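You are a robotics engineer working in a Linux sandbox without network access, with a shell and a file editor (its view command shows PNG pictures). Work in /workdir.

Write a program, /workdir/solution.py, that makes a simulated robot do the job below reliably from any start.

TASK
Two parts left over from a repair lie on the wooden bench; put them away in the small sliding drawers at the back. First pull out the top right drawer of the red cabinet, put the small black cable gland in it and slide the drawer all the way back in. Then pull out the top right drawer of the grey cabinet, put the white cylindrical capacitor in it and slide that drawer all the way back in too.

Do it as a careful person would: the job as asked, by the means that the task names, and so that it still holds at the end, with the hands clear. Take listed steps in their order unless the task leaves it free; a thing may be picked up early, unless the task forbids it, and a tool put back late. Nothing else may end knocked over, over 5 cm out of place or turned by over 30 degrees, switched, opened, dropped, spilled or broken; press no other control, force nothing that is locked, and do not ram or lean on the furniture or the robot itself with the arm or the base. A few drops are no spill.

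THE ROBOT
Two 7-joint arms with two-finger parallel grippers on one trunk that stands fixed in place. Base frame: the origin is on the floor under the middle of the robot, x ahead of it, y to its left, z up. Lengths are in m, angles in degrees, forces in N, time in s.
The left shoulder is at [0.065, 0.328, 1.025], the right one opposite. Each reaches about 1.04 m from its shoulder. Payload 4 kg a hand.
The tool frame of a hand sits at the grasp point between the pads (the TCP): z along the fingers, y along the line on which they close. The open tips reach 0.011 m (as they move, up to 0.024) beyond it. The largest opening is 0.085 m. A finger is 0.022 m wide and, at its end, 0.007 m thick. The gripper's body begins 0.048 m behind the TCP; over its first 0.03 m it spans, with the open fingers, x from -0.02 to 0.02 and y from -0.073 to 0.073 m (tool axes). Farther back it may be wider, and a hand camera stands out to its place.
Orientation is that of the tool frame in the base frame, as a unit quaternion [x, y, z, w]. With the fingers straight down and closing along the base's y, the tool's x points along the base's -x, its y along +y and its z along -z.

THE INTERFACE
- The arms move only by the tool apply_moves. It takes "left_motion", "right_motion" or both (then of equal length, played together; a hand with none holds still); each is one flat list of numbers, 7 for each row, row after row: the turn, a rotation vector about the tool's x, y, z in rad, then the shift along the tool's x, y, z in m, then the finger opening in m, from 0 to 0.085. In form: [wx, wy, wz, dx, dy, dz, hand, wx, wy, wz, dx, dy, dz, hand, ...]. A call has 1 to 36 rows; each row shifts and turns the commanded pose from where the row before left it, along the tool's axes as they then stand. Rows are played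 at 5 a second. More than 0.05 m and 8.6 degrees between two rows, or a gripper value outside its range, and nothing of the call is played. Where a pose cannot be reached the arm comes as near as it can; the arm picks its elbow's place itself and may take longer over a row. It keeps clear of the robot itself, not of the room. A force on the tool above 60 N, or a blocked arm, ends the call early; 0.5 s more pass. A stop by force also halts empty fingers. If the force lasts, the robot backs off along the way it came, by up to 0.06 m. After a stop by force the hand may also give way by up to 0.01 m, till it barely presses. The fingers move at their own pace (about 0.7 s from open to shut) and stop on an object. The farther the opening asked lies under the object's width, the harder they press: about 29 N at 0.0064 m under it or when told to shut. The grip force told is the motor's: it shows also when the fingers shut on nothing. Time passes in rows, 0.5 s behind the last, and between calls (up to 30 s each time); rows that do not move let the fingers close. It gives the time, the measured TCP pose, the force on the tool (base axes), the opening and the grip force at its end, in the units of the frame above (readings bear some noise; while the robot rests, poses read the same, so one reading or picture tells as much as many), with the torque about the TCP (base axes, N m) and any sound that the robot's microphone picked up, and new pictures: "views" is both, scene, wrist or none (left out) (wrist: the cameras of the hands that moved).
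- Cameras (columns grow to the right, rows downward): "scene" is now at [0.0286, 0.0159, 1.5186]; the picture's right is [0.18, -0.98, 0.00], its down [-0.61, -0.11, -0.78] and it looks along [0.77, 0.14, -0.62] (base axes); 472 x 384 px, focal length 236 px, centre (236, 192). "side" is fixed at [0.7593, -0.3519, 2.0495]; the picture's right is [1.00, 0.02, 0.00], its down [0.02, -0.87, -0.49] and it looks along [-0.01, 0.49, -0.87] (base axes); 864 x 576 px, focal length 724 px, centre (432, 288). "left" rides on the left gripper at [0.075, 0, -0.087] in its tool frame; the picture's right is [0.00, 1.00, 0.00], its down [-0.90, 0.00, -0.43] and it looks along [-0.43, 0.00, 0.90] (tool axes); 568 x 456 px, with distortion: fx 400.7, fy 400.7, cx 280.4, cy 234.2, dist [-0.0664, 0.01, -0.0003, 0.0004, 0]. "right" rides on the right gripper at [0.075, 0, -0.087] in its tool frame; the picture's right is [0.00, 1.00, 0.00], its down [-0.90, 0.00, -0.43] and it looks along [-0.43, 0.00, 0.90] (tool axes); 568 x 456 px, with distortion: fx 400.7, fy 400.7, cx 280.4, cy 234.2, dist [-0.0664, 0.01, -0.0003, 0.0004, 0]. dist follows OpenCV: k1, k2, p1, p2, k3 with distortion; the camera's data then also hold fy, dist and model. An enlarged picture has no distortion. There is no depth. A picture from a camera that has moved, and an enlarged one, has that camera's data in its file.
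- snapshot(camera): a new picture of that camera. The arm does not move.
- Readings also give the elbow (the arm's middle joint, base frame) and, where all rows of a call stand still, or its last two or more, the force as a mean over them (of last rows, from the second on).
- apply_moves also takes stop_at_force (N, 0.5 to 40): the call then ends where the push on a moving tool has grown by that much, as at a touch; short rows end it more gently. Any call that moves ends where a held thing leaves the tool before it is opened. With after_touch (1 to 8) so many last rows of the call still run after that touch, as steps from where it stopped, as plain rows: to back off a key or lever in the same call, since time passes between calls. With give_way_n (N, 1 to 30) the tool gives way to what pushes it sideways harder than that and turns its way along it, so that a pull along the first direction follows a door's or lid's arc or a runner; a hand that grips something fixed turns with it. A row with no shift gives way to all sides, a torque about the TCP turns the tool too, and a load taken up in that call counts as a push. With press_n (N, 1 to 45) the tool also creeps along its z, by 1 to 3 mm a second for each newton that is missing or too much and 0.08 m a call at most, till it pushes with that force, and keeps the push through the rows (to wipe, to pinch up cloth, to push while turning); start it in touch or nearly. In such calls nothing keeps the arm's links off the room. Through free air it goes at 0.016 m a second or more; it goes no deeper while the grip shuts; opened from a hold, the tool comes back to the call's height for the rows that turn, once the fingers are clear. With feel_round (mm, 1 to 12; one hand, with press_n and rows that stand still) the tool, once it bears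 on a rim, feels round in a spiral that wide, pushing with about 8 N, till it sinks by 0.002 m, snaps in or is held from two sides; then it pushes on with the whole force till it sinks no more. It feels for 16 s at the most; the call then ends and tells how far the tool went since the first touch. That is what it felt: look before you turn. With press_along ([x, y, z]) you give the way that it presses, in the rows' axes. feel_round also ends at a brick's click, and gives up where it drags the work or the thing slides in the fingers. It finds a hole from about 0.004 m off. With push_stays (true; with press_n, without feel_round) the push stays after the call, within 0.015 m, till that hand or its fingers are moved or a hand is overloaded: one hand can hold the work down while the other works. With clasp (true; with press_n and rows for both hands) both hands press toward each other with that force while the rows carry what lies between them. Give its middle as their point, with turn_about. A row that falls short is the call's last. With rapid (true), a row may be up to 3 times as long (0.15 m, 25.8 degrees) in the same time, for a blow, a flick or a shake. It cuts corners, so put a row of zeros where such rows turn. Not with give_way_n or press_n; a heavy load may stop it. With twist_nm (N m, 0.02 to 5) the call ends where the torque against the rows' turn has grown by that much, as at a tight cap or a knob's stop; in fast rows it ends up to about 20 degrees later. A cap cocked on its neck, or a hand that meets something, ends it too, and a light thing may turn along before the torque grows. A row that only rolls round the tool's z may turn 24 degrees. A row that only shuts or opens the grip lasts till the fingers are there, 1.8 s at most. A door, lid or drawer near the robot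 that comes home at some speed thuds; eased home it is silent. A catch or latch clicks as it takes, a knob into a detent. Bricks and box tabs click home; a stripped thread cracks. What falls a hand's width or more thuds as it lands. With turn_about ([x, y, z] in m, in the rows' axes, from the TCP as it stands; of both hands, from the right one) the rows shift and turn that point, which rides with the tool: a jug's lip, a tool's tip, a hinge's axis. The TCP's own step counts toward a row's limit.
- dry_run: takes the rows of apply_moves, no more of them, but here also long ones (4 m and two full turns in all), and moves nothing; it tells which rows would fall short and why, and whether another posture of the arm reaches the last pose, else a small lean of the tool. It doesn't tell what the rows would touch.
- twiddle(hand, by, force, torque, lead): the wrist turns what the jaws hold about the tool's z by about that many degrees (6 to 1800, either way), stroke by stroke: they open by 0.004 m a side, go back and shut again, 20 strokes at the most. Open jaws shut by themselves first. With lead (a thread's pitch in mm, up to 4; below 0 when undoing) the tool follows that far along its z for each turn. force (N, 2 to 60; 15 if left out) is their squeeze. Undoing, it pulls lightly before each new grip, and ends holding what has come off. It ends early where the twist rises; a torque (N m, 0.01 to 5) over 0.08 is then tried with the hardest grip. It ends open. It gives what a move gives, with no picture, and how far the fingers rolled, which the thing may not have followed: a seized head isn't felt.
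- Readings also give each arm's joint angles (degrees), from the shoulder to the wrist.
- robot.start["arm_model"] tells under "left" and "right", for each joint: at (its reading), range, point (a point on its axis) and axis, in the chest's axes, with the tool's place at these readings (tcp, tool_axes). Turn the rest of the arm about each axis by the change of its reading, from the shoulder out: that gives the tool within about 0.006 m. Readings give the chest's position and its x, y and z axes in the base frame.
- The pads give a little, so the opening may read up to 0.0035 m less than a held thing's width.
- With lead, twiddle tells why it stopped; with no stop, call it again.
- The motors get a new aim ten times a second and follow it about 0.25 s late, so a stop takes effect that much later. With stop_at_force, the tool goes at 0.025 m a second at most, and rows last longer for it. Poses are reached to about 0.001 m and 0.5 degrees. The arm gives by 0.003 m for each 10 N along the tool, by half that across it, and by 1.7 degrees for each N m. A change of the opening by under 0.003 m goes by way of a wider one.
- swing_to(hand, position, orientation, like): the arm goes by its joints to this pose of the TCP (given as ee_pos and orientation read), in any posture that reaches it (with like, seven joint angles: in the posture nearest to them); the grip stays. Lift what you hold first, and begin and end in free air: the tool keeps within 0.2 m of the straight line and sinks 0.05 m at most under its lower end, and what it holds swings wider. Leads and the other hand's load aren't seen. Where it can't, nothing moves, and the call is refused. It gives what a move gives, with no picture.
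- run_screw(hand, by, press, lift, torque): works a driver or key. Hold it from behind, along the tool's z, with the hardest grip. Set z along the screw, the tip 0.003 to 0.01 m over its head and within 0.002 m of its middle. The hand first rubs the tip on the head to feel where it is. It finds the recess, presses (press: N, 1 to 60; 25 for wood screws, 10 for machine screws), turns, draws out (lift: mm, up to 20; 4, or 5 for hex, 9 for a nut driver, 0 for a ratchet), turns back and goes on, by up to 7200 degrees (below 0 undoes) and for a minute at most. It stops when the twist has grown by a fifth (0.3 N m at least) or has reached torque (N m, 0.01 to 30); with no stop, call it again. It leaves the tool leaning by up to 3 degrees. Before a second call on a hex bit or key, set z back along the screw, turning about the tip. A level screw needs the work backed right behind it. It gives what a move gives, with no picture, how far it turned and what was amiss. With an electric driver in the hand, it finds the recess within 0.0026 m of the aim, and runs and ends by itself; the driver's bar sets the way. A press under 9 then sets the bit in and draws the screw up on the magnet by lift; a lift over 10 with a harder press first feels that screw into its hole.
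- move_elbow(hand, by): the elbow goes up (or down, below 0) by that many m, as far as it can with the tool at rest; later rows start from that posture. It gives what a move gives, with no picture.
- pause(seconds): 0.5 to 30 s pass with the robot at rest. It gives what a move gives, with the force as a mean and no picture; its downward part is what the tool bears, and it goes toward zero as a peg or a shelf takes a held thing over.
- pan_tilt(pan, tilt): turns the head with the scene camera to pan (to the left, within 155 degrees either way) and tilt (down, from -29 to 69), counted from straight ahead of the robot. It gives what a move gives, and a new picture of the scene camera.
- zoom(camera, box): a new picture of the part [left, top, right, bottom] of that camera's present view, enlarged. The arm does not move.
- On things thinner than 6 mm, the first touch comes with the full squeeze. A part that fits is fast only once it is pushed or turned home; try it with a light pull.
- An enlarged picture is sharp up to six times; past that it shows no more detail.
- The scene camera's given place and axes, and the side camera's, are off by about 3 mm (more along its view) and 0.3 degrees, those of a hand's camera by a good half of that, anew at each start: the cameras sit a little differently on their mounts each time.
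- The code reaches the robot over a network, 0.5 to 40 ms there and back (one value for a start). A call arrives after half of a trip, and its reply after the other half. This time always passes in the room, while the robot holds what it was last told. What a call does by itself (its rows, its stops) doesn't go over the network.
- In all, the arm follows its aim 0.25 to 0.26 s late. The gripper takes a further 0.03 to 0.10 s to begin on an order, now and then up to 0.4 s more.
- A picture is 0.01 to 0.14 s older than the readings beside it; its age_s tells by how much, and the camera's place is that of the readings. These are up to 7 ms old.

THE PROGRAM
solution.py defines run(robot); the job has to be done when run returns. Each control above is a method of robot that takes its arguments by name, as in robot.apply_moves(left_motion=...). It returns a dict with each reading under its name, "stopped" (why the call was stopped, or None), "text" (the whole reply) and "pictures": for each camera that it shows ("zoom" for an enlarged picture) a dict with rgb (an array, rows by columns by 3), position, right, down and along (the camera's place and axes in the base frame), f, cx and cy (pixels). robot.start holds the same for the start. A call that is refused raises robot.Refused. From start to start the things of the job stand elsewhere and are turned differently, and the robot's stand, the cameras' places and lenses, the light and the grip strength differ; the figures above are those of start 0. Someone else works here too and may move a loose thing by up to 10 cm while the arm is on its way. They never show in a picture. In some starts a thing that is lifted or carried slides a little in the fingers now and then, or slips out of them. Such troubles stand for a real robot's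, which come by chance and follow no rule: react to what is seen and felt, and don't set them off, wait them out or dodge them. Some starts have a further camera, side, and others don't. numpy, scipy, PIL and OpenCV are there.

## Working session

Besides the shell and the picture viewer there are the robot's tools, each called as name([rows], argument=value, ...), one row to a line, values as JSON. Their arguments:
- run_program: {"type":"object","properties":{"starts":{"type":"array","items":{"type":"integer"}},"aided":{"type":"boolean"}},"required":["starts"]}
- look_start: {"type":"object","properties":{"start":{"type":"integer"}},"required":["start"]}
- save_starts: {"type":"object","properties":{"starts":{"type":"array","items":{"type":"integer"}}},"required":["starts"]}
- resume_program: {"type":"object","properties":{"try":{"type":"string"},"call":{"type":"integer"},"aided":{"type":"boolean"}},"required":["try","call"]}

Start 0 reads:
time_s: 0.0
left_ee_pos: [0.3736, 0.3354, 1.1293]
left_orientation: [0.0, 1.0, 0.0, 0.0]
left_ft_force: [0.5, -0.4, -0.1]
left_moment: [0.03, 0.0, 0.02]
left_finger_gap: 0.085
left_gripper_force: 0.1
left_joint angles: [109.1, -33.3, 66.5, 92.8, 30.8, 100.3, 139.4]
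left_elbow: [0.141, 0.5417, 1.3794]
right_ee_pos: [0.374, -0.3354, 1.1292]
right_orientation: [0.0, 1.0, 0.0, 0.001]
right_ft_force: [-0.3, -0.6, -0.4]
right_moment: [-0.02, 0.01, 0.0]
right_finger_gap: 0.0855
right_gripper_force: 0.1
right_joint angles: [104.3, -27.7, 70.1, 92.9, 26.1, 96.5, 146.7]
right_elbow: [0.1135, -0.5116, 1.3998]
chest position: [-0.0001, 0.0, 1.0248]
chest axes: [[1.0, 0.0, 0.0], [0.0, 1.0, 0.0], [0.0, 0.0, 1.0]]
head pan, tilt: [10.6, 38.3]
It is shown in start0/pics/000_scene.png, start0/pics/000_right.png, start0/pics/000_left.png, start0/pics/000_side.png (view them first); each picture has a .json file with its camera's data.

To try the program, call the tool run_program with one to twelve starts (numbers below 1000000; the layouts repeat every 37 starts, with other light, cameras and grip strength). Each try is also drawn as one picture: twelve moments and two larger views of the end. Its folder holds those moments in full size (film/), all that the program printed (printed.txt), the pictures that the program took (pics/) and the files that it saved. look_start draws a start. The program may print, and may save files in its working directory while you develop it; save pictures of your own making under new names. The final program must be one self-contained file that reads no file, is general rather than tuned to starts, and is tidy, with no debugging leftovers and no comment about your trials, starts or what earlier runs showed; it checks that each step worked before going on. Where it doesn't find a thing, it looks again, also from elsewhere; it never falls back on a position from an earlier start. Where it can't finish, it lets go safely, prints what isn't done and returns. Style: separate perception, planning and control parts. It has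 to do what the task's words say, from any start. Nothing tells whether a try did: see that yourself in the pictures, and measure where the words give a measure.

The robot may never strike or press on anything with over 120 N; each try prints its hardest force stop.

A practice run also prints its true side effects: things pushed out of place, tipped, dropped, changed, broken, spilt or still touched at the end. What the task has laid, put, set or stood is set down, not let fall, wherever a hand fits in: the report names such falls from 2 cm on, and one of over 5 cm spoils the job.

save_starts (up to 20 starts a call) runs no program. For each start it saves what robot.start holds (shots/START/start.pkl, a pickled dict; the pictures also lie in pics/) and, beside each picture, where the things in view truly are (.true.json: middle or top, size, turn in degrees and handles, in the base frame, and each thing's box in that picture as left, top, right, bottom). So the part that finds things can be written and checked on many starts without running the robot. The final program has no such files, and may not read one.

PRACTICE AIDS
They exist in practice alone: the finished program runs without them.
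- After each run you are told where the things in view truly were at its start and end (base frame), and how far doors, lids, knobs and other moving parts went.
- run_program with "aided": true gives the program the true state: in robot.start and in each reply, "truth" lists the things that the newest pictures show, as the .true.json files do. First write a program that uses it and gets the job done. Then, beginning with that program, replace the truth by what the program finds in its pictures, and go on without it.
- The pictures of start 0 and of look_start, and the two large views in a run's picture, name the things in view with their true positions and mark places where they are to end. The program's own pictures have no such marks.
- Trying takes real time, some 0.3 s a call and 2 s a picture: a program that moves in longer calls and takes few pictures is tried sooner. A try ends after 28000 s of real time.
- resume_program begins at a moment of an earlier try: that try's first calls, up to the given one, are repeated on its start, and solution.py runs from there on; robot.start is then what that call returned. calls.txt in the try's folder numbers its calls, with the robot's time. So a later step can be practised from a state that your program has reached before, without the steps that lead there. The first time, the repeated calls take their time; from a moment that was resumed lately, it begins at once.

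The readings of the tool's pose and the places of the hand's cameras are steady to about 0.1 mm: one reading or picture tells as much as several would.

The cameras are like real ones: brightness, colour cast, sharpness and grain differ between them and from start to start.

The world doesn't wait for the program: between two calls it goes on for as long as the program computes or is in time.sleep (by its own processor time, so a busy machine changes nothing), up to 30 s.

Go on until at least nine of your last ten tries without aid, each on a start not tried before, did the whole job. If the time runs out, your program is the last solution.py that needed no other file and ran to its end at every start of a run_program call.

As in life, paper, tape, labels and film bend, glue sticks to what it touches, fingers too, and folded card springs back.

```bash
cd /workdir; ls -laR . | head -60; nproc; free -g; python3 -c "import sys, numpy, scipy, cv2, PIL; print(sys.version, numpy.__version__, scipy.__version__, cv2.__version__, PIL.__version__)"; for f in start0/pics/*.json; do echo $f; cat $f; echo; done
```

```text
.:
total 16
drwxr-xr-x  4 agent agent 4096 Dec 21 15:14 .
drwxr-xr-x 22 root  root  4096 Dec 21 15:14 ..
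drwxr-xr-x  2 agent agent 4096 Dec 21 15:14 pics
drwxr-xr-x  3 agent agent 4096 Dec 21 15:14 start0

./pics:
total 8
drwxr-xr-x 2 agent agent 4096 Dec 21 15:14 .
drwxr-xr-x 4 agent agent 4096 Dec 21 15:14 ..

./start0:
total 12
drwxr-xr-x 3 agent agent 4096 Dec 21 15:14 .
drwxr-xr-x 4 agent agent 4096 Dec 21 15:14 ..
drwxr-xr-x 2 agent agent 4096 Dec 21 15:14 pics

./start0/pics:
total 1376
drwxr-xr-x 2 agent agent   4096 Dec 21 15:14 .
drwxr-xr-x 3 agent agent   4096 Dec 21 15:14 ..
-rw-r--r-- 1 agent agent    272 Jan  1  1970 000_left.json
-rw-r--r-- 1 agent agent 250495 Jan  1  1970 000_left.png
-rw-r--r-- 1 agent agent    271 Jan  1  1970 000_right.json
-rw-r--r-- 1 agent agent 277417 Jan  1  1970 000_right.png
-rw-r--r-- 1 agent agent    196 Jan  1  1970 000_scene.json
-rw-r--r-- 1 agent agent 246147 Jan  1  1970 000_scene.png
-rw-r--r-- 1 agent agent    197 Jan  1  1970 000_side.json
-rw-r--r-- 1 agent agent 602039 Jan  1  1970 000_side.png
2
               total        used        free      shared  buff/cache   available
Mem:               3           0           3           0           0           3
Swap:              0           0           0
3.13.15 (main, Aug  5 2026, 12:25:43) [GCC 15.3.0] 2.3.5 1.16.1 4.12.0 12.3.0
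start0/pics/000_left.json
{"position": [0.2981, 0.3357, 1.2163], "right": [-0.0018, 1.0, 0.0008], "down": [0.9022, 0.0014, 0.4315], "along": [0.4315, 0.0015, -0.9022], "f": 400.7, "cx": 280.4, "cy": 234.2, "fy": 400.7, "dist": [-0.0664, 0.01, -0.0003, 0.0004, 0], "model": "radial", "age_s": 0.037}
start0/pics/000_right.json
{"position": [0.2988, -0.3352, 1.216], "right": [-0.001, 1.0, 0.0009], "down": [0.9018, 0.0005, 0.4322], "along": [0.4322, 0.0012, -0.9018], "f": 400.7, "cx": 280.4, "cy": 234.2, "fy": 400.7, "dist": [-0.0664, 0.01, -0.0003, 0.0004, 0], "model": "radial", "age_s": 0.033}
start0/pics/000_scene.json
{"position": [0.0286, 0.0159, 1.5186], "right": [0.1846, -0.9828, 0.0], "down": [-0.6093, -0.1144, -0.7846], "along": [0.7711, 0.1448, -0.62], "f": 236.4, "cx": 236.0, "cy": 192.0, "age_s": 0.022}
start0/pics/000_side.json
{"position": [0.7593, -0.3519, 2.0495], "right": [0.9997, 0.0231, 0.0], "down": [0.0201, -0.8714, -0.4902], "along": [-0.0113, 0.4901, -0.8716], "f": 724.2, "cx": 432.0, "cy": 288.0, "age_s": 0.11}
```

View /workdir/start0/pics/000_scene.png

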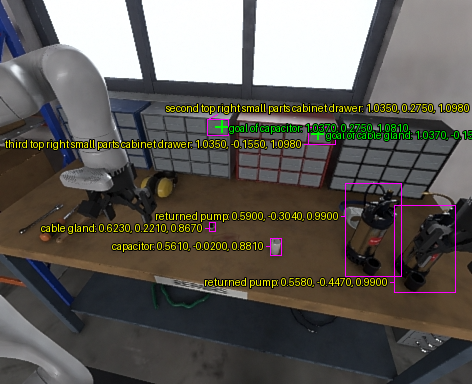

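View /workdir/start0/pics/000_side.png

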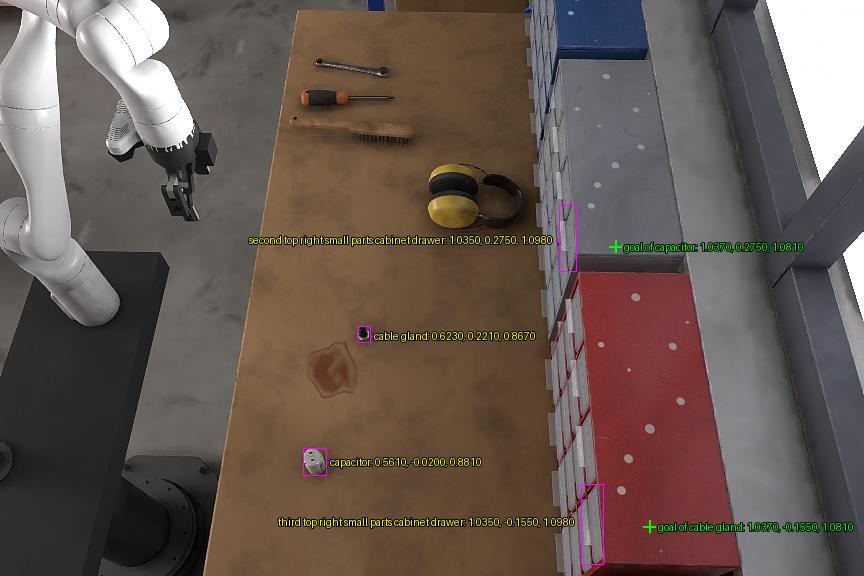

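View /workdir/start0/pics/000_left.png

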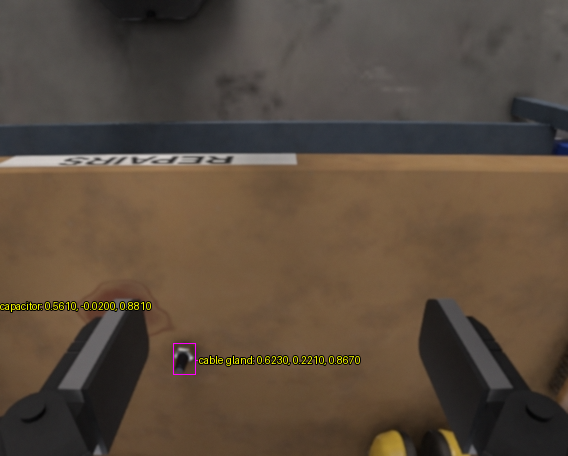

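View /workdir/start0/pics/000_right.png

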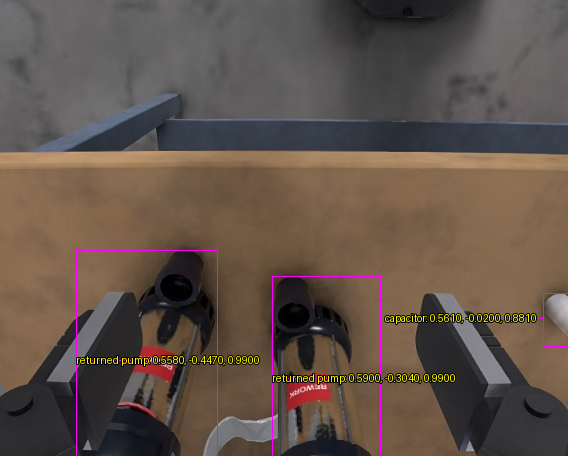

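save_starts(starts=[0,1,2,3,4,5,6,7,8,9,10,11,12,13,14,15,16,17,18,19])

```text
shots/0: start.pkl, pics/000_scene.true.json, pics/000_right.true.json, pics/000_left.true.json, pics/000_side.true.json
shots/1: start.pkl, pics/000_scene.true.json, pics/000_right.true.json, pics/000_left.true.json, pics/000_side.true.json
start 2: the simulator could not run this start; take another
shots/3: start.pkl, pics/000_scene.true.json, pics/000_right.true.json, pics/000_left.true.json, pics/000_side.true.json
shots/4: start.pkl, pics/000_scene.true.json, pics/000_right.true.json, pics/000_left.true.json, pics/000_side.true.json
shots/5: start.pkl, pics/000_scene.true.json, pics/000_right.true.json, pics/000_left.true.json, pics/000_side.true.json
shots/6: start.pkl, pics/000_scene.true.json, pics/000_right.true.json, pics/000_left.true.json, pics/000_side.true.json
shots/7: start.pkl, pics/000_scene.true.json, pics/000_right.true.json, pics/000_left.true.json, pics/000_side.true.json
shots/8: start.pkl, pics/000_scene.true.json, pics/000_right.true.json, pics/000_left.true.json, pics/000_side.true.json
shots/9: start.pkl, pics/000_scene.true.json, pics/000_right.true.json, pics/000_left.true.json, pics/000_side.true.json
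shots/10: start.pkl, pics/000_scene.true.json, pics/000_right.true.json, pics/000_left.true.json, pics/000_side.true.json
shots/11: start.pkl, pics/000_scene.true.json, pics/000_right.true.json, pics/000_left.true.json, pics/000_side.true.json
shots/12: start.pkl, pics/000_scene.true.json, pics/000_right.true.json, pics/000_left.true.json, pics/000_side.true.json
shots/13: start.pkl, pics/000_scene.true.json, pics/000_right.true.json, pics/000_left.true.json, pics/000_side.true.json
shots/14: start.pkl, pics/000_scene.true.json, pics/000_right.true.json, pics/000_left.true.json, pics/000_side.true.json
shots/15: start.pkl, pics/000_scene.true.json, pics/000_right.true.json, pics/000_left.true.json, pics/000_side.true.json
shots/16: start.pkl, pics/000_scene.true.json, pics/000_right.true.json, pics/000_left.true.json, pics/000_side.true.json
shots/17: start.pkl, pics/000_scene.true.json, pics/000_right.true.json, pics/000_left.true.json, pics/000_side.true.json
shots/18: start.pkl, pics/000_scene.true.json, pics/000_right.true.json, pics/000_left.true.json, pics/000_side.true.json
shots/19: start.pkl, pics/000_scene.true.json, pics/000_right.true.json, pics/000_left.true.json, pics/000_side.true.json
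```

```bash
cd /workdir; ls -la shots/0 shots/0/pics; for f in shots/0/pics/*.true.json; do echo $f; cat $f; echo; done; python3 -c "
import pickle
s=pickle.load(open('shots/0/start.pkl','rb'))
for k,v in s.items():
    if k=='pictures':
        for c,p in v.items(): print(c,{a:(b if a!='rgb' else b.shape) for a,b in p.items()})
    else: print(k,repr(v))
"
```

```text
shots/0:
total 3524
drwxr-xr-x  3 agent agent    4096 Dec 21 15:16 .
drwxr-xr-x 21 agent agent    4096 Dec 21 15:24 ..
drwxr-xr-x  2 agent agent    4096 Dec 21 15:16 pics
-rw-r--r--  1 agent agent 3596122 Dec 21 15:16 start.pkl

shots/0/pics:
total 1424
drwxr-xr-x 2 agent agent   4096 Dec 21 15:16 .
drwxr-xr-x 3 agent agent   4096 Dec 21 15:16 ..
-rw-r--r-- 1 agent agent    272 Jan  1  1970 000_left.json
-rw-r--r-- 1 agent agent 263902 Jan  1  1970 000_left.png
-rw-r--r-- 1 agent agent   1340 Jan  1  1970 000_left.true.json
-rw-r--r-- 1 agent agent    271 Jan  1  1970 000_right.json
-rw-r--r-- 1 agent agent 292157 Jan  1  1970 000_right.png
-rw-r--r-- 1 agent agent   1368 Jan  1  1970 000_right.true.json
-rw-r--r-- 1 agent agent    196 Jan  1  1970 000_scene.json
-rw-r--r-- 1 agent agent 239157 Jan  1  1970 000_scene.png
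-rw-r--r-- 1 agent agent   1456 Jan  1  1970 000_scene.true.json
-rw-r--r-- 1 agent agent    197 Jan  1  1970 000_side.json
-rw-r--r-- 1 agent agent 610803 Jan  1  1970 000_side.png
-rw-r--r-- 1 agent agent   1398 Jan  1  1970 000_side.true.json
shots/0/pics/000_left.true.json
{"time_s": 0.0, "things": [{"name": "third top right small parts cabinet drawer", "centre": [1.035, -0.155, 1.098], "handles": [[0.952, -0.155, 1.113]], "moves": "slides", "axis": [-1.0, 0.0, 0.0], "now": 0.0, "shut_open": [0.0, 0.125]}, {"name": "cable gland", "centre": [0.623, 0.221, 0.867], "size": [0.021, 0.024, 0.034], "yaw": -157.0, "tilt": 0, "foot_top_z": [0.85, 0.884], "box": [173, 343, 195, 374]}, {"name": "third top right small parts cabinet drawer inside", "top": [1.037, -0.155, 1.081], "size": [0.083, 0.145], "yaw": -90.0}, {"name": "second top right small parts cabinet drawer", "centre": [1.035, 0.275, 1.098], "handles": [[0.952, 0.275, 1.113]], "moves": "slides", "axis": [-1.0, 0.0, 0.0], "now": 0.0, "shut_open": [0.0, 0.125]}, {"name": "capacitor", "centre": [0.561, -0.02, 0.881], "size": [0.029, 0.03, 0.063], "yaw": 109.0, "tilt": 0, "foot_top_z": [0.85, 0.913], "box": [-19, 300, -14, 316]}, {"name": "second top right small parts cabinet drawer inside", "top": [1.037, 0.275, 1.081], "size": [0.083, 0.145], "yaw": -90.0}, {"name": "returned pump", "centre": [0.558, -0.447, 0.99], "size": [0.086, 0.141, 0.28], "yaw": -105.0, "tilt": 0, "foot_top_z": [0.85, 1.13]}, {"name": "returned pump", "centre": [0.59, -0.304, 0.99], "size": [0.086, 0.144, 0.28], "yaw": -70.0, "tilt": 0, "foot_top_z": [0.85, 1.13]}]}
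shots/0/pics/000_right.true.json
{"time_s": 0.0, "things": [{"name": "third top right small parts cabinet drawer", "centre": [1.035, -0.155, 1.098], "handles": [[0.952, -0.155, 1.113]], "moves": "slides", "axis": [-1.0, 0.0, 0.0], "now": 0.0, "shut_open": [0.0, 0.125]}, {"name": "cable gland", "centre": [0.623, 0.221, 0.867], "size": [0.021, 0.024, 0.034], "yaw": -157.0, "tilt": 0, "foot_top_z": [0.85, 0.884]}, {"name": "third top right small parts cabinet drawer inside", "top": [1.037, -0.155, 1.081], "size": [0.083, 0.145], "yaw": -90.0}, {"name": "second top right small parts cabinet drawer", "centre": [1.035, 0.275, 1.098], "handles": [[0.952, 0.275, 1.113]], "moves": "slides", "axis": [-1.0, 0.0, 0.0], "now": 0.0, "shut_open": [0.0, 0.125]}, {"name": "capacitor", "centre": [0.561, -0.02, 0.881], "size": [0.029, 0.03, 0.063], "yaw": 109.0, "tilt": 0, "foot_top_z": [0.85, 0.913], "box": [543, 293, 580, 346]}, {"name": "second top right small parts cabinet drawer inside", "top": [1.037, 0.275, 1.081], "size": [0.083, 0.145], "yaw": -90.0}, {"name": "returned pump", "centre": [0.558, -0.447, 0.99], "size": [0.086, 0.141, 0.28], "yaw": -105.0, "tilt": 0, "foot_top_z": [0.85, 1.13], "box": [76, 250, 217, 476]}, {"name": "returned pump", "centre": [0.59, -0.304, 0.99], "size": [0.086, 0.144, 0.28], "yaw": -70.0, "tilt": 0, "foot_top_z": [0.85, 1.13], "box": [272, 276, 380, 476]}]}
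shots/0/pics/000_scene.true.json
{"time_s": 0.0, "things": [{"name": "third top right small parts cabinet drawer", "centre": [1.035, -0.155, 1.098], "handles": [[0.952, -0.155, 1.113]], "moves": "slides", "axis": [-1.0, 0.0, 0.0], "now": 0.0, "shut_open": [0.0, 0.125], "box": [308, 127, 335, 144]}, {"name": "cable gland", "centre": [0.623, 0.221, 0.867], "size": [0.021, 0.024, 0.034], "yaw": -157.0, "tilt": 0, "foot_top_z": [0.85, 0.884], "box": [209, 222, 215, 231]}, {"name": "third top right small parts cabinet drawer inside", "top": [1.037, -0.155, 1.081], "size": [0.083, 0.145], "yaw": -90.0}, {"name": "second top right small parts cabinet drawer", "centre": [1.035, 0.275, 1.098], "handles": [[0.952, 0.275, 1.113]], "moves": "slides", "axis": [-1.0, 0.0, 0.0], "now": 0.0, "shut_open": [0.0, 0.125], "box": [207, 119, 228, 135]}, {"name": "capacitor", "centre": [0.561, -0.02, 0.881], "size": [0.029, 0.03, 0.063], "yaw": 109.0, "tilt": 0, "foot_top_z": [0.85, 0.913], "box": [270, 238, 281, 255]}, {"name": "second top right small parts cabinet drawer inside", "top": [1.037, 0.275, 1.081], "size": [0.083, 0.145], "yaw": -90.0}, {"name": "returned pump", "centre": [0.558, -0.447, 0.99], "size": [0.086, 0.141, 0.28], "yaw": -105.0, "tilt": 0, "foot_top_z": [0.85, 1.13], "box": [394, 205, 455, 292]}, {"name": "returned pump", "centre": [0.59, -0.304, 0.99], "size": [0.086, 0.144, 0.28], "yaw": -70.0, "tilt": 0, "foot_top_z": [0.85, 1.13], "box": [345, 183, 401, 276]}]}
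shots/0/pics/000_side.true.json
{"time_s": 0.0, "things": [{"name": "third top right small parts cabinet drawer", "centre": [1.035, -0.155, 1.098], "handles": [[0.952, -0.155, 1.113]], "moves": "slides", "axis": [-1.0, 0.0, 0.0], "now": 0.0, "shut_open": [0.0, 0.125], "box": [581, 484, 603, 564]}, {"name": "cable gland", "centre": [0.623, 0.221, 0.867], "size": [0.021, 0.024, 0.034], "yaw": -157.0, "tilt": 0, "foot_top_z": [0.85, 0.884], "box": [357, 326, 370, 342]}, {"name": "third top right small parts cabinet drawer inside", "top": [1.037, -0.155, 1.081], "size": [0.083, 0.145], "yaw": -90.0}, {"name": "second top right small parts cabinet drawer", "centre": [1.035, 0.275, 1.098], "handles": [[0.952, 0.275, 1.113]], "moves": "slides", "axis": [-1.0, 0.0, 0.0], "now": 0.0, "shut_open": [0.0, 0.125], "box": [559, 205, 576, 271]}, {"name": "capacitor", "centre": [0.561, -0.02, 0.881], "size": [0.029, 0.03, 0.063], "yaw": 109.0, "tilt": 0, "foot_top_z": [0.85, 0.913], "box": [303, 448, 326, 475]}, {"name": "second top right small parts cabinet drawer inside", "top": [1.037, 0.275, 1.081], "size": [0.083, 0.145], "yaw": -90.0}, {"name": "returned pump", "centre": [0.558, -0.447, 0.99], "size": [0.086, 0.141, 0.28], "yaw": -105.0, "tilt": 0, "foot_top_z": [0.85, 1.13]}, {"name": "returned pump", "centre": [0.59, -0.304, 0.99], "size": [0.086, 0.144, 0.28], "yaw": -70.0, "tilt": 0, "foot_top_z": [0.85, 1.13]}]}
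stopped None
text 'time_s: 0.0\nleft_ee_pos: [0.3736, 0.3354, 1.1293]\nleft_orientation: [0.0, 1.0, 0.0, 0.0]\nleft_ft_force: [0.5, -0.4, -0.1]\nleft_moment: [0.03, 0.0, 0.02]\nleft_finger_gap: 0.085\nleft_gripper_force: 0.1\nleft_joint angles: [109.1, -33.3, 66.5, 92.8, 30.8, 100.3, 139.4]\nleft_elbow: [0.141, 0.5417, 1.3794]\nright_ee_pos: [0.374, -0.3354, 1.1292]\nright_orientation: [0.0, 1.0, 0.0, 0.001]\nright_ft_force: [-0.3, -0.6, -0.4]\nright_moment: [-0.02, 0.01, 0.0]\nright_finger_gap: 0.0855\nright_gripper_force: 0.1\nright_joint angles: [104.3, -27.7, 70.1, 92.9, 26.1, 96.5, 146.7]\nright_elbow: [0.1135, -0.5116, 1.3998]\nchest position: [-0.0001, 0.0, 1.0248]\nchest axes: [[1.0, 0.0, 0.0], [0.0, 1.0, 0.0], [0.0, 0.0, 1.0]]\nhead pan, tilt: [10.6, 38.3]'
time_s 0.0
left_ee_pos [0.3736, 0.3354, 1.1293]
left_orientation [0.0, 1.0, 0.0, 0.0]
left_ft_force [0.5, -0.4, -0.1]
left_moment [0.03, 0.0, 0.02]
left_finger_gap 0.085
left_gripper_force 0.1
left_joint angles [109.1, -33.3, 66.5, 92.8, 30.8, 100.3, 139.4]
left_elbow [0.141, 0.5417, 1.3794]
right_ee_pos [0.374, -0.3354, 1.1292]
right_orientation [0.0, 1.0, 0.0, 0.001]
right_ft_force [-0.3, -0.6, -0.4]
right_moment [-0.02, 0.01, 0.0]
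right_finger_gap 0.0855
right_gripper_force 0.1
right_joint angles [104.3, -27.7, 70.1, 92.9, 26.1, 96.5, 146.7]
right_elbow [0.1135, -0.5116, 1.3998]
chest position [-0.0001, 0.0, 1.0248]
chest axes [[1.0, 0.0, 0.0], [0.0, 1.0, 0.0], [0.0, 0.0, 1.0]]
head pan, tilt [10.6, 38.3]
scene {'position': array([0.0286, 0.0159, 1.5186]), 'right': array([ 0.1846, -0.9828,  0.    ]), 'down': array([-0.6093, -0.1144, -0.7846]), 'along': array([ 0.7711,  0.1448, -0.62  ]), 'f': 236.4, 'cx': 236.0, 'cy': 192.0, 'age_s': 0.022, 'rgb': (384, 472, 3)}
right {'position': array([ 0.2988, -0.3352,  1.216 ]), 'right': array([-1.e-03,  1.e+00,  9.e-04]), 'down': array([9.018e-01, 5.000e-04, 4.322e-01]), 'along': array([ 0.4322,  0.0012, -0.9018]), 'f': 400.7, 'cx': 280.4, 'cy': 234.2, 'fy': 400.7, 'dist': array([-0.0664,  0.01  , -0.0003,  0.0004,  0.    ]), 'model': 'radial', 'age_s': 0.033, 'rgb': (456, 568, 3)}
left {'position': array([0.2981, 0.3357, 1.2163]), 'right': array([-1.8e-03,  1.0e+00,  8.0e-04]), 'down': array([0.9022, 0.0014, 0.4315]), 'along': array([ 0.4315,  0.0015, -0.9022]), 'f': 400.7, 'cx': 280.4, 'cy': 234.2, 'fy': 400.7, 'dist': array([-0.0664,  0.01  , -0.0003,  0.0004,  0.    ]), 'model': 'radial', 'age_s': 0.037, 'rgb': (456, 568, 3)}
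side {'position': array([ 0.7593, -0.3519,  2.0495]), 'right': array([0.9997, 0.0231, 0.    ]), 'down': array([ 0.0201, -0.8714, -0.4902]), 'along': array([-0.0113,  0.4901, -0.8716]), 'f': 724.2, 'cx': 432.0, 'cy': 288.0, 'age_s': 0.11, 'rgb': (576, 864, 3)}
arm_model {'left': {'at': [109.12, -33.33, 66.46, 92.81, 30.79, 100.25, 139.39], 'range': [[-175.0, 175.0], [-126.0, 126.0], [-175.0, 175.0], [2.0, 145.0], [-175.0, 175.0], [-117.0, 117.0], [-175.0, 175.0]], 'point': [[0.06, 0.33, -0.1284], [0.0651, 0.3282, 0.0], [0.109, 0.4354, 0.1758], [0.1428, 0.5408, 0.3548], [0.2946, 0.4036, 0.3951], [0.3736, 0.3356, 0.414], [0.3735, 0.3354, 0.2465]], 'axis': [[0.0, 0.0, -1.0], [0.9448, -0.3276, 0.0], [0.18, 0.5192, 0.8355], [0.6283, 0.5929, -0.5038], [0.7472, -0.6403, 0.1782], [0.6507, 0.7593, 0.0], [0.0001, -0.0001, -1.0]], 'slides': [False, False, False, False, False, False, False], 'tcp': [0.3735, 0.3354, 0.1045], 'tool_axes': [[-1.0, -0.0001, -0.0001], [-0.0001, 1.0, -0.0001], [0.0001, -0.0001, -1.0]]}, 'right': {'at': [104.27, -27.67, 70.13, 92.86, 26.1, 96.47, 146.67], 'range': [[-175.0, 175.0], [-126.0, 126.0], [-175.0, 175.0], [2.0, 145.0], [-175.0, 175.0], [-117.0, 117.0], [-175.0, 175.0]], 'point': [[0.06, -0.33, -0.1284], [0.0652, -0.3287, 0.0], [0.0955, -0.4218, 0.1863], [0.1161, -0.5119, 0.3754], [0.2858, -0.3936, 0.4019], [0.3737, -0.3357, 0.4139], [0.3738, -0.3355, 0.2464]], 'axis': [[0.0, 0.0, 1.0], [-0.9691, -0.2465, 0.0], [-0.1145, 0.4501, -0.8856], [-0.5348, 0.7234, 0.4368], [-0.8305, -0.5454, -0.1135], [-0.5489, 0.8359, -0.0004], [-0.0009, -0.0001, 1.0]], 'slides': [False, False, False, False, False, False, False], 'tcp': [0.3739, -0.3355, 0.1044], 'tool_axes': [[-1.0, 0.0007, -0.0009], [0.0007, 1.0, 0.0001], [0.0009, 0.0001, -1.0]]}}
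```

```bash
cd /workdir; cat > tab.py <<'E'
import pickle, json, glob, os, numpy as np
for d in sorted(glob.glob('shots/*'), key=lambda s:int(s.split('/')[1])):
    s=pickle.load(open(d+'/start.pkl','rb'))
    T={}
    for c in s['pictures']:
        for t in json.load(open(f'{d}/pics/000_{c}.true.json'))['things']:
            T.setdefault(t['name'],[])
            t.pop('box',None)
            if t not in T[t['name']]: T[t['name']].append(t)
    print(d, list(s['pictures']), s['head pan, tilt'], s['left_ee_pos'], s['right_ee_pos'], s['chest position'], 'f',s['pictures']['scene']['f'], s['pictures']['left']['f'])
    for n,l in T.items():
        for t in l:
            if 'inside' in n: print('   ',n[:8],'in',t['top'],t['yaw'],t['size'])
            elif 'drawer' in n: print('   ',n[:8],t['handles'],t['axis'],t['now'],t['shut_open'])
            else: print('   ',n,t.get('centre'),t.get('size'),t.get('yaw'),t.get('tilt'),t.get('foot_top_z'))
E
python3 tab.py
```

```text
shots/0 ['scene', 'right', 'left', 'side'] [10.6, 38.3] [0.3736, 0.3354, 1.1293] [0.374, -0.3354, 1.1292] [-0.0001, 0.0, 1.0248] f 236.4 400.7
    third to [[0.952, -0.155, 1.113]] [-1.0, 0.0, 0.0] 0.0 [0.0, 0.125]
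    cable gland [0.623, 0.221, 0.867] [0.021, 0.024, 0.034] -157.0 0 [0.85, 0.884]
    third to in [1.037, -0.155, 1.081] -90.0 [0.083, 0.145]
    second t [[0.952, 0.275, 1.113]] [-1.0, 0.0, 0.0] 0.0 [0.0, 0.125]
    capacitor [0.561, -0.02, 0.881] [0.029, 0.03, 0.063] 109.0 0 [0.85, 0.913]
    second t in [1.037, 0.275, 1.081] -90.0 [0.083, 0.145]
    returned pump [0.558, -0.447, 0.99] [0.086, 0.141, 0.28] -105.0 0 [0.85, 1.13]
    returned pump [0.59, -0.304, 0.99] [0.086, 0.144, 0.28] -70.0 0 [0.85, 1.13]
shots/1 ['scene', 'right', 'left', 'side'] [3.5, 50.7] [0.374, 0.3355, 1.1291] [0.3733, -0.3356, 1.1291] [-0.0, 0.0, 1.0249] f 219.2 400.7
    third to [[0.702, -0.205, 1.113]] [-1.0, 0.0, 0.0] 0.0 [0.0, 0.125]
    cable gland [0.495, 0.015, 0.867] [0.021, 0.024, 0.034] -95.0 0 [0.85, 0.884]
    second t [[0.702, 0.225, 1.113]] [-1.0, 0.0, 0.0] 0.0 [0.0, 0.125]
    capacitor [0.217, -0.088, 0.881] [0.029, 0.03, 0.063] 173.0 0 [0.85, 0.913]
    second t in [0.787, 0.225, 1.081] -90.0 [0.083, 0.145]
    returned pump [0.343, -0.353, 0.99] [0.086, 0.144, 0.28] -78.0 0 [0.85, 1.13]
    returned pump [0.308, -0.497, 0.99] [0.086, 0.141, 0.28] -105.0 0 [0.85, 1.13]
    ear defenders [0.55, 0.4, 0.891] [0.126, 0.191, 0.082] -90.0 0 [0.85, 0.932]
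    safety goggles [0.55, -0.4, 0.887] [0.164, 0.159, 0.076] -80.0 1 [0.849, 0.926]
    wire brush [0.32, 0.65, 0.87] [0.266, 0.03, 0.04] -5.0 0 [0.85, 0.89]
    oil can [0.5, -0.62, 0.943] [0.186, 0.078, 0.186] -90.0 0 [0.85, 1.036]
    second t [[0.702, 0.322, 1.113]] [-1.0, 0.0, 0.0] 0.0 [0.0, 0.125]
    fourth t [[0.702, -0.344, 1.113]] [-1.0, 0.0, 0.0] 0.0 [0.0, 0.125]
    second t [[0.702, 0.419, 1.113]] [-1.0, 0.0, 0.0] 0.0 [0.0, 0.125]
    second s [[0.702, 0.322, 1.04]] [-1.0, 0.0, 0.0] 0.0 [0.0, 0.125]
    fourth s [[0.702, -0.344, 1.04]] [-1.0, 0.0, 0.0] 0.0 [0.0, 0.125]
shots/3 ['scene', 'right', 'left', 'side'] [-3.7, 38.5] [0.3738, 0.3354, 1.1294] [0.3736, -0.3354, 1.1293] [-0.0, 0.0001, 1.0248] f 235.5 400.7
    third to [[0.902, -0.205, 1.113]] [-1.0, 0.0, 0.0] 0.0 [0.0, 0.125]
    cable gland [0.511, 0.14, 0.867] [0.021, 0.024, 0.034] 45.0 0 [0.85, 0.884]
    third to in [0.987, -0.205, 1.081] -90.0 [0.083, 0.145]
    second t [[0.902, 0.225, 1.113]] [-1.0, 0.0, 0.0] 0.0 [0.0, 0.125]
    capacitor [0.691, -0.108, 0.881] [0.029, 0.03, 0.063] -136.0 0 [0.85, 0.913]
    returned pump [0.54, -0.354, 0.99] [0.086, 0.144, 0.28] -70.0 0 [0.85, 1.13]
    returned pump [0.508, -0.497, 0.99] [0.086, 0.141, 0.28] -105.0 0 [0.85, 1.13]
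    safety goggles [0.75, -0.4, 0.887] [0.164, 0.159, 0.076] -80.0 1 [0.849, 0.926]
    wire brush [0.52, 0.65, 0.87] [0.266, 0.03, 0.04] -5.0 0 [0.85, 0.89]
    ear defenders [0.78, 0.357, 0.891] [0.126, 0.191, 0.082] -90.0 0 [0.85, 0.932]
shots/4 ['scene', 'right', 'left', 'side'] [-33.2, 42.1] [0.3737, 0.3354, 1.1293] [0.3738, -0.3353, 1.1294] [0.0001, -0.0001, 1.0247] f 176.9 400.7
    third to [[0.492, -0.783, 1.113]] [-0.71, 0.71, 0.0] 0.0 [0.0, 0.125]
    cable gland [0.494, -0.248, 0.867] [0.021, 0.024, 0.034] 106.0 0 [0.85, 0.884]
    third to in [0.552, -0.843, 1.081] -135.0 [0.083, 0.145]
    second t [[0.797, -0.479, 1.113]] [-0.71, 0.71, 0.0] 0.0 [0.0, 0.125]
    capacitor [0.247, -0.387, 0.881] [0.029, 0.03, 0.063] 83.0 0 [0.85, 0.913]
    returned pump [0.131, -0.632, 0.99] [0.086, 0.144, 0.28] -115.0 0 [0.85, 1.13]
shots/5 ['scene', 'right', 'left', 'side'] [3.3, 39.6] [0.3737, 0.3355, 1.1295] [0.3735, -0.3354, 1.1292] [0.0001, -0.0, 1.0247] f 223.3 400.7
    third to [[0.802, -0.105, 1.113]] [-1.0, 0.0, 0.0] 0.0 [0.0, 0.125]
    cable gland [0.527, 0.153, 0.867] [0.021, 0.024, 0.034] -74.0 0 [0.85, 0.884]
    third to in [0.887, -0.105, 1.081] -90.0 [0.083, 0.145]
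    second t [[0.802, 0.325, 1.113]] [-1.0, 0.0, 0.0] 0.0 [0.0, 0.125]
    capacitor [0.381, -0.002, 0.881] [0.029, 0.03, 0.063] 55.0 0 [0.85, 0.913]
    second t in [0.887, 0.325, 1.081] -90.0 [0.083, 0.145]
    returned pump [0.408, -0.397, 0.99] [0.086, 0.141, 0.28] -105.0 0 [0.85, 1.13]
    returned pump [0.44, -0.254, 0.99] [0.086, 0.144, 0.28] -70.0 0 [0.85, 1.13]
    ear defenders [0.586, 0.5, 0.891] [0.126, 0.191, 0.082] -90.0 0 [0.85, 0.932]
    safety goggles [0.65, -0.3, 0.887] [0.164, 0.159, 0.076] -80.0 1 [0.849, 0.926]
    oil can [0.6, -0.52, 0.943] [0.186, 0.078, 0.186] -90.0 0 [0.85, 1.036]
shots/6 ['scene', 'right', 'left', 'side'] [-37.3, 42.2] [0.3735, 0.3353, 1.1295] [0.3735, -0.3354, 1.1294] [0.0002, 0.0002, 1.0248] f 187.5 400.7
    third to [[0.528, -0.818, 1.113]] [-0.71, 0.71, 0.0] 0.0 [0.0, 0.125]
    cable gland [0.511, -0.364, 0.867] [0.021, 0.024, 0.034] 1.0 0 [0.85, 0.884]
    second t [[0.832, -0.514, 1.113]] [-0.71, 0.71, 0.0] 0.0 [0.0, 0.125]
    capacitor [0.298, -0.546, 0.881] [0.029, 0.03, 0.063] -108.0 0 [0.85, 0.913]
    returned pump [0.167, -0.667, 0.99] [0.086, 0.144, 0.28] -115.0 0 [0.85, 1.13]
shots/7 ['scene', 'right', 'left', 'side'] [-5.8, 37.4] [0.3734, 0.3353, 1.1292] [0.3736, -0.3353, 1.1291] [-0.0, 0.0, 1.0248] f 224.6 400.7
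    third to [[0.752, -0.255, 1.113]] [-1.0, 0.0, 0.0] 0.0 [0.0, 0.125]
    cable gland [0.455, -0.013, 0.867] [0.021, 0.024, 0.034] 129.0 0 [0.85, 0.884]
    second t [[0.752, 0.175, 1.113]] [-1.0, 0.0, 0.0] 0.0 [0.0, 0.125]
    capacitor [0.501, -0.088, 0.881] [0.029, 0.03, 0.063] -154.0 0 [0.85, 0.913]
    second t in [0.837, 0.175, 1.081] -90.0 [0.083, 0.145]
    returned pump [0.39, -0.404, 0.99] [0.086, 0.144, 0.28] -70.0 0 [0.85, 1.13]
    returned pump [0.358, -0.547, 0.99] [0.086, 0.141, 0.28] -105.0 0 [0.85, 1.13]
    ear defenders [0.63, 0.389, 0.891] [0.126, 0.191, 0.082] -90.0 0 [0.85, 0.932]
    safety goggles [0.6, -0.45, 0.887] [0.164, 0.159, 0.076] -80.0 1 [0.849, 0.926]
    wire brush [0.37, 0.6, 0.87] [0.266, 0.03, 0.04] -5.0 0 [0.85, 0.89]
shots/8 ['scene', 'right', 'left', 'side'] [-28.7, 36.9] [0.3734, 0.3354, 1.1294] [0.1637, -0.6555, 1.1295] [-0.0002, -0.0001, 1.0247] f 189.6 400.7
    third to [[0.563, -0.783, 1.113]] [-0.71, 0.71, 0.0] 0.0 [0.0, 0.125]
    cable gland [0.4, -0.25, 0.867] [0.021, 0.024, 0.034] 107.0 0 [0.85, 0.884]
    second t [[0.867, -0.479, 1.113]] [-0.71, 0.71, 0.0] 0.0 [0.0, 0.125]
    capacitor [0.441, -0.412, 0.881] [0.029, 0.03, 0.063] 69.0 0 [0.85, 0.913]
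    second t in [0.927, -0.539, 1.081] -135.0 [0.083, 0.145]
    returned pump [0.202, -0.632, 0.99] [0.086, 0.144, 0.28] -115.0 0 [0.85, 1.13]
    returned pump [0.079, -0.71, 0.99] [0.086, 0.141, 0.28] -150.0 0 [0.85, 1.13]
    safety goggles [0.318, -0.813, 0.887] [0.164, 0.159, 0.076] -125.0 1 [0.849, 0.926]
    oil can [0.128, -0.933, 0.943] [0.186, 0.078, 0.186] -135.0 0 [0.85, 1.036]
shots/9 ['scene', 'right', 'left', 'side'] [1.5, 48.1] [0.3735, 0.3353, 1.1295] [0.3734, -0.3355, 1.1292] [-0.0, -0.0, 1.0248] f 213.3 400.7
    third to [[0.752, -0.255, 1.113]] [-1.0, 0.0, 0.0] 0.0 [0.0, 0.125]
    cable gland [0.404, 0.115, 0.867] [0.021, 0.024, 0.034] -19.0 0 [0.85, 0.884]
    third to in [0.837, -0.255, 1.081] -90.0 [0.083, 0.145]
    second t [[0.752, 0.175, 1.113]] [-1.0, 0.0, 0.0] 0.0 [0.0, 0.125]
    capacitor [0.306, -0.108, 0.881] [0.029, 0.03, 0.063] -64.0 0 [0.85, 0.913]
    second t in [0.837, 0.175, 1.081] -90.0 [0.083, 0.145]
    returned pump [0.39, -0.404, 0.99] [0.086, 0.144, 0.28] -70.0 0 [0.85, 1.13]
    returned pump [0.358, -0.547, 0.99] [0.086, 0.141, 0.28] -105.0 0 [0.85, 1.13]
    ear defenders [0.552, 0.35, 0.891] [0.126, 0.191, 0.082] -90.0 0 [0.85, 0.932]
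    safety goggles [0.6, -0.45, 0.887] [0.164, 0.159, 0.076] -80.0 1 [0.849, 0.926]
    wire brush [0.37, 0.6, 0.87] [0.266, 0.03, 0.04] -5.0 0 [0.85, 0.89]
shots/10 ['scene', 'right', 'left', 'side'] [4.9, 33.4] [0.3734, 0.3352, 1.1294] [0.3734, -0.3354, 1.1293] [0.0001, 0.0001, 1.0248] f 217.9 400.7
    third to [[0.902, -0.205, 1.113]] [-1.0, 0.0, 0.0] 0.0 [0.0, 0.125]
    cable gland [0.569, 0.113, 0.867] [0.021, 0.024, 0.034] 61.0 0 [0.85, 0.884]
    third to in [0.987, -0.205, 1.081] -90.0 [0.083, 0.145]
    second t [[0.902, 0.225, 1.113]] [-1.0, 0.0, 0.0] 0.0 [0.0, 0.125]
    capacitor [0.506, -0.171, 0.881] [0.029, 0.03, 0.063] 3.0 0 [0.85, 0.913]
    returned pump [0.54, -0.354, 0.99] [0.086, 0.144, 0.28] -70.0 0 [0.85, 1.13]
    returned pump [0.508, -0.497, 0.99] [0.086, 0.141, 0.28] -105.0 0 [0.85, 1.13]
    ear defenders [0.714, 0.4, 0.891] [0.126, 0.191, 0.082] -90.0 0 [0.85, 0.932]
    safety goggles [0.75, -0.4, 0.887] [0.164, 0.159, 0.076] -80.0 1 [0.849, 0.926]
    wire brush [0.52, 0.65, 0.87] [0.266, 0.03, 0.04] -5.0 0 [0.85, 0.89]
shots/11 ['scene', 'right', 'left', 'side'] [-0.1, 38.4] [0.3734, 0.3354, 1.1292] [0.3739, -0.3355, 1.1293] [-0.0001, 0.0, 1.0249] f 214.2 400.7
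    third to [[0.902, -0.205, 1.113]] [-1.0, 0.0, 0.0] 0.0 [0.0, 0.125]
    cable gland [0.483, 0.017, 0.867] [0.021, 0.024, 0.034] 65.0 0 [0.85, 0.884]
    second t [[0.902, 0.225, 1.113]] [-1.0, 0.0, 0.0] 0.0 [0.0, 0.125]
    capacitor [0.626, -0.15, 0.881] [0.029, 0.03, 0.063] -65.0 0 [0.85, 0.913]
    second t in [0.987, 0.225, 1.081] -90.0 [0.083, 0.145]
    returned pump [0.54, -0.354, 0.99] [0.086, 0.144, 0.28] -70.0 0 [0.85, 1.13]
    returned pump [0.508, -0.497, 0.99] [0.086, 0.141, 0.28] -105.0 0 [0.85, 1.13]
    ear defenders [0.67, 0.4, 0.891] [0.126, 0.191, 0.082] -90.0 0 [0.85, 0.932]
    safety goggles [0.75, -0.4, 0.887] [0.164, 0.159, 0.076] -80.0 1 [0.849, 0.926]
    wire brush [0.52, 0.65, 0.87] [0.266, 0.03, 0.04] -5.0 0 [0.85, 0.89]
shots/12 ['scene', 'right', 'left', 'side'] [-1.9, 45.0] [0.3734, 0.3356, 1.1291] [0.374, -0.3355, 1.1291] [-0.0, -0.0001, 1.0248] f 211.6 400.7
    third to [[0.752, -0.255, 1.113]] [-1.0, 0.0, 0.0] 0.0 [0.0, 0.125]
    cable gland [0.329, 0.112, 0.867] [0.021, 0.024, 0.034] -161.0 0 [0.85, 0.884]
    third to in [0.837, -0.255, 1.081] -90.0 [0.083, 0.145]
    second t [[0.752, 0.175, 1.113]] [-1.0, 0.0, 0.0] 0.0 [0.0, 0.125]
    capacitor [0.396, -0.148, 0.881] [0.029, 0.03, 0.063] 170.0 0 [0.85, 0.913]
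    second t in [0.837, 0.175, 1.081] -90.0 [0.083, 0.145]
    returned pump [0.39, -0.404, 0.99] [0.086, 0.144, 0.28] -70.0 0 [0.85, 1.13]
    returned pump [0.358, -0.547, 0.99] [0.086, 0.141, 0.28] -105.0 0 [0.85, 1.13]
    safety goggles [0.6, -0.45, 0.887] [0.164, 0.159, 0.076] -80.0 1 [0.849, 0.926]
    ear defenders [0.63, 0.419, 0.891] [0.126, 0.191, 0.082] -90.0 0 [0.85, 0.932]
    wire brush [0.37, 0.6, 0.87] [0.266, 0.03, 0.04] -5.0 0 [0.85, 0.89]
shots/13 ['scene', 'right', 'left', 'side'] [3.6, 34.4] [0.3736, 0.3355, 1.1291] [0.3737, -0.3354, 1.1291] [0.0, -0.0001, 1.025] f 186.8 400.7
    third to [[0.902, -0.255, 1.113]] [-1.0, 0.0, 0.0] 0.0 [0.0, 0.125]
    cable gland [0.58, 0.093, 0.867] [0.021, 0.024, 0.034] 85.0 0 [0.85, 0.884]
    second t [[0.902, 0.175, 1.113]] [-1.0, 0.0, 0.0] 0.0 [0.0, 0.125]
    capacitor [0.67, -0.114, 0.881] [0.029, 0.03, 0.063] -158.0 0 [0.85, 0.913]
    returned pump [0.54, -0.404, 0.99] [0.086, 0.144, 0.28] -70.0 0 [0.85, 1.13]
    returned pump [0.508, -0.547, 0.99] [0.086, 0.141, 0.28] -105.0 0 [0.85, 1.13]
    wire brush [0.52, 0.6, 0.87] [0.266, 0.03, 0.04] -5.0 0 [0.85, 0.89]
    safety goggles [0.75, -0.45, 0.887] [0.164, 0.159, 0.076] -80.0 1 [0.849, 0.926]
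    ear defenders [0.78, 0.396, 0.891] [0.126, 0.191, 0.082] -90.0 0 [0.85, 0.932]
shots/14 ['scene', 'right', 'left', 'side'] [6.1, 39.6] [0.3738, 0.3353, 1.1295] [0.3734, -0.3354, 1.1293] [0.0, 0.0, 1.0248] f 176.1 400.7
    third to [[0.852, -0.255, 1.113]] [-1.0, 0.0, 0.0] 0.0 [0.0, 0.125]
    cable gland [0.441, 0.114, 0.867] [0.021, 0.024, 0.034] 47.0 0 [0.85, 0.884]
    third to in [0.937, -0.255, 1.081] -90.0 [0.083, 0.145]
    second t [[0.852, 0.175, 1.113]] [-1.0, 0.0, 0.0] 0.0 [0.0, 0.125]
    capacitor [0.601, -0.167, 0.881] [0.029, 0.03, 0.063] -146.0 0 [0.85, 0.913]
    returned pump [0.49, -0.404, 0.99] [0.086, 0.144, 0.28] -70.0 0 [0.85, 1.13]
    returned pump [0.458, -0.547, 0.99] [0.086, 0.141, 0.28] -105.0 0 [0.85, 1.13]
    wire brush [0.47, 0.6, 0.87] [0.266, 0.03, 0.04] -5.0 0 [0.85, 0.89]
    safety goggles [0.7, -0.45, 0.887] [0.164, 0.159, 0.076] -80.0 1 [0.849, 0.926]
    ear defenders [0.73, 0.398, 0.891] [0.126, 0.191, 0.082] -90.0 0 [0.85, 0.932]
shots/15 ['scene', 'right', 'left', 'side'] [52.7, 35.3] [0.3732, 0.3354, 1.1289] [0.3736, -0.3354, 1.1292] [0.0001, 0.0, 1.0249] f 202.1 400.7
    third to [[0.783, 0.492, 1.113]] [-0.71, -0.71, 0.0] 0.0 [0.0, 0.125]
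    cable gland [0.368, 0.47, 0.867] [0.021, 0.024, 0.034] -123.0 0 [0.85, 0.884]
    second t [[0.479, 0.797, 1.113]] [-0.71, -0.71, 0.0] 0.0 [0.0, 0.125]
    capacitor [0.516, 0.352, 0.881] [0.029, 0.03, 0.063] -123.0 0 [0.85, 0.913]
    returned pump [0.632, 0.131, 0.99] [0.086, 0.144, 0.28] -25.0 0 [0.85, 1.13]
shots/16 ['scene', 'right', 'left', 'side'] [-3.3, 33.2] [0.3738, 0.3352, 1.1297] [0.3736, -0.3354, 1.1294] [0.0002, -0.0, 1.0249] f 229.8 400.7
    third to [[0.902, -0.255, 1.113]] [-1.0, 0.0, 0.0] 0.0 [0.0, 0.125]
    cable gland [0.515, 0.135, 0.867] [0.021, 0.024, 0.034] 172.0 0 [0.85, 0.884]
    second t [[0.902, 0.175, 1.113]] [-1.0, 0.0, 0.0] 0.0 [0.0, 0.125]
    capacitor [0.493, -0.238, 0.881] [0.029, 0.03, 0.063] -9.0 0 [0.85, 0.913]
    returned pump [0.54, -0.404, 0.99] [0.086, 0.144, 0.28] -70.0 0 [0.85, 1.13]
    returned pump [0.508, -0.547, 0.99] [0.086, 0.141, 0.28] -105.0 0 [0.85, 1.13]
    ear defenders [0.716, 0.35, 0.891] [0.126, 0.191, 0.082] -90.0 0 [0.85, 0.932]
    wire brush [0.52, 0.6, 0.87] [0.266, 0.03, 0.04] -5.0 0 [0.85, 0.89]
    safety goggles [0.75, -0.45, 0.887] [0.164, 0.159, 0.076] -80.0 1 [0.849, 0.926]
shots/17 ['scene', 'right', 'left', 'side'] [0.8, 42.1] [0.3738, 0.3354, 1.1292] [0.3736, -0.3355, 1.129] [0.0, -0.0, 1.0248] f 211.9 400.7
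    third to [[0.752, -0.155, 1.113]] [-1.0, 0.0, 0.0] 0.0 [0.0, 0.125]
    cable gland [0.556, 0.179, 0.867] [0.021, 0.024, 0.034] -13.0 0 [0.85, 0.884]
    third to in [0.837, -0.155, 1.081] -90.0 [0.083, 0.145]
    second t [[0.752, 0.275, 1.113]] [-1.0, 0.0, 0.0] 0.0 [0.0, 0.125]
    capacitor [0.368, -0.065, 0.881] [0.029, 0.03, 0.063] 68.0 0 [0.85, 0.913]
    returned pump [0.391, -0.304, 0.991] [0.086, 0.144, 0.28] -69.0 1 [0.85, 1.132]
    returned pump [0.358, -0.447, 0.99] [0.086, 0.141, 0.28] -105.0 0 [0.85, 1.13]
    safety goggles [0.6, -0.35, 0.887] [0.164, 0.159, 0.076] -80.0 1 [0.849, 0.926]
    ear defenders [0.63, 0.511, 0.891] [0.126, 0.191, 0.082] -90.0 0 [0.85, 0.932]
    oil can [0.55, -0.57, 0.943] [0.186, 0.078, 0.186] -90.0 0 [0.85, 1.036]
    wire brush [0.37, 0.7, 0.87] [0.266, 0.03, 0.04] -5.0 0 [0.85, 0.89]
shots/18 ['scene', 'right', 'left', 'side'] [40.3, 45.4] [0.3735, 0.3354, 1.1292] [0.3735, -0.3353, 1.1295] [-0.0001, -0.0001, 1.0249] f 182.8 400.7
    third to [[0.783, 0.492, 1.113]] [-0.71, -0.71, 0.0] 0.0 [0.0, 0.125]
    cable gland [0.25, 0.33, 0.867] [0.021, 0.024, 0.034] -123.0 0 [0.85, 0.884]
    third to in [0.843, 0.552, 1.081] -45.0 [0.083, 0.145]
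    second t [[0.479, 0.797, 1.113]] [-0.71, -0.71, 0.0] 0.0 [0.0, 0.125]
    capacitor [0.486, 0.249, 0.881] [0.029, 0.03, 0.063] 179.0 0 [0.85, 0.913]
    returned pump [0.632, 0.131, 0.99] [0.086, 0.144, 0.28] -25.0 0 [0.85, 1.13]
shots/19 ['scene', 'right', 'left', 'side'] [43.5, 39.6] [0.3736, 0.3352, 1.1291] [0.3734, -0.3352, 1.1295] [-0.0002, -0.0001, 1.0249] f 233.1 400.7
    third to [[0.818, 0.457, 1.113]] [-0.71, -0.71, 0.0] 0.0 [0.0, 0.125]
    cable gland [0.412, 0.448, 0.867] [0.021, 0.024, 0.034] -95.0 0 [0.85, 0.884]
    second t [[0.514, 0.761, 1.113]] [-0.71, -0.71, 0.0] 0.0 [0.0, 0.125]
    capacitor [0.477, 0.255, 0.881] [0.029, 0.03, 0.063] 77.0 0 [0.85, 0.913]
    returned pump [0.667, 0.096, 0.99] [0.086, 0.144, 0.28] -25.0 0 [0.85, 1.13]
```

save_starts(starts=[20,21,22,23,24,25,26])

```text
shots/20: start.pkl, pics/000_scene.true.json, pics/000_right.true.json, pics/000_left.true.json, pics/000_side.true.json
shots/21: start.pkl, pics/000_scene.true.json, pics/000_right.true.json, pics/000_left.true.json, pics/000_side.true.json
shots/22: start.pkl, pics/000_scene.true.json, pics/000_right.true.json, pics/000_left.true.json, pics/000_side.true.json
shots/23: start.pkl, pics/000_scene.true.json, pics/000_right.true.json, pics/000_left.true.json, pics/000_side.true.json
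shots/24: start.pkl, pics/000_scene.true.json, pics/000_right.true.json, pics/000_left.true.json, pics/000_side.true.json
shots/25: start.pkl, pics/000_scene.true.json, pics/000_right.true.json, pics/000_left.true.json, pics/000_side.true.json
shots/26: start.pkl, pics/000_scene.true.json, pics/000_right.true.json, pics/000_left.true.json, pics/000_side.true.json
```

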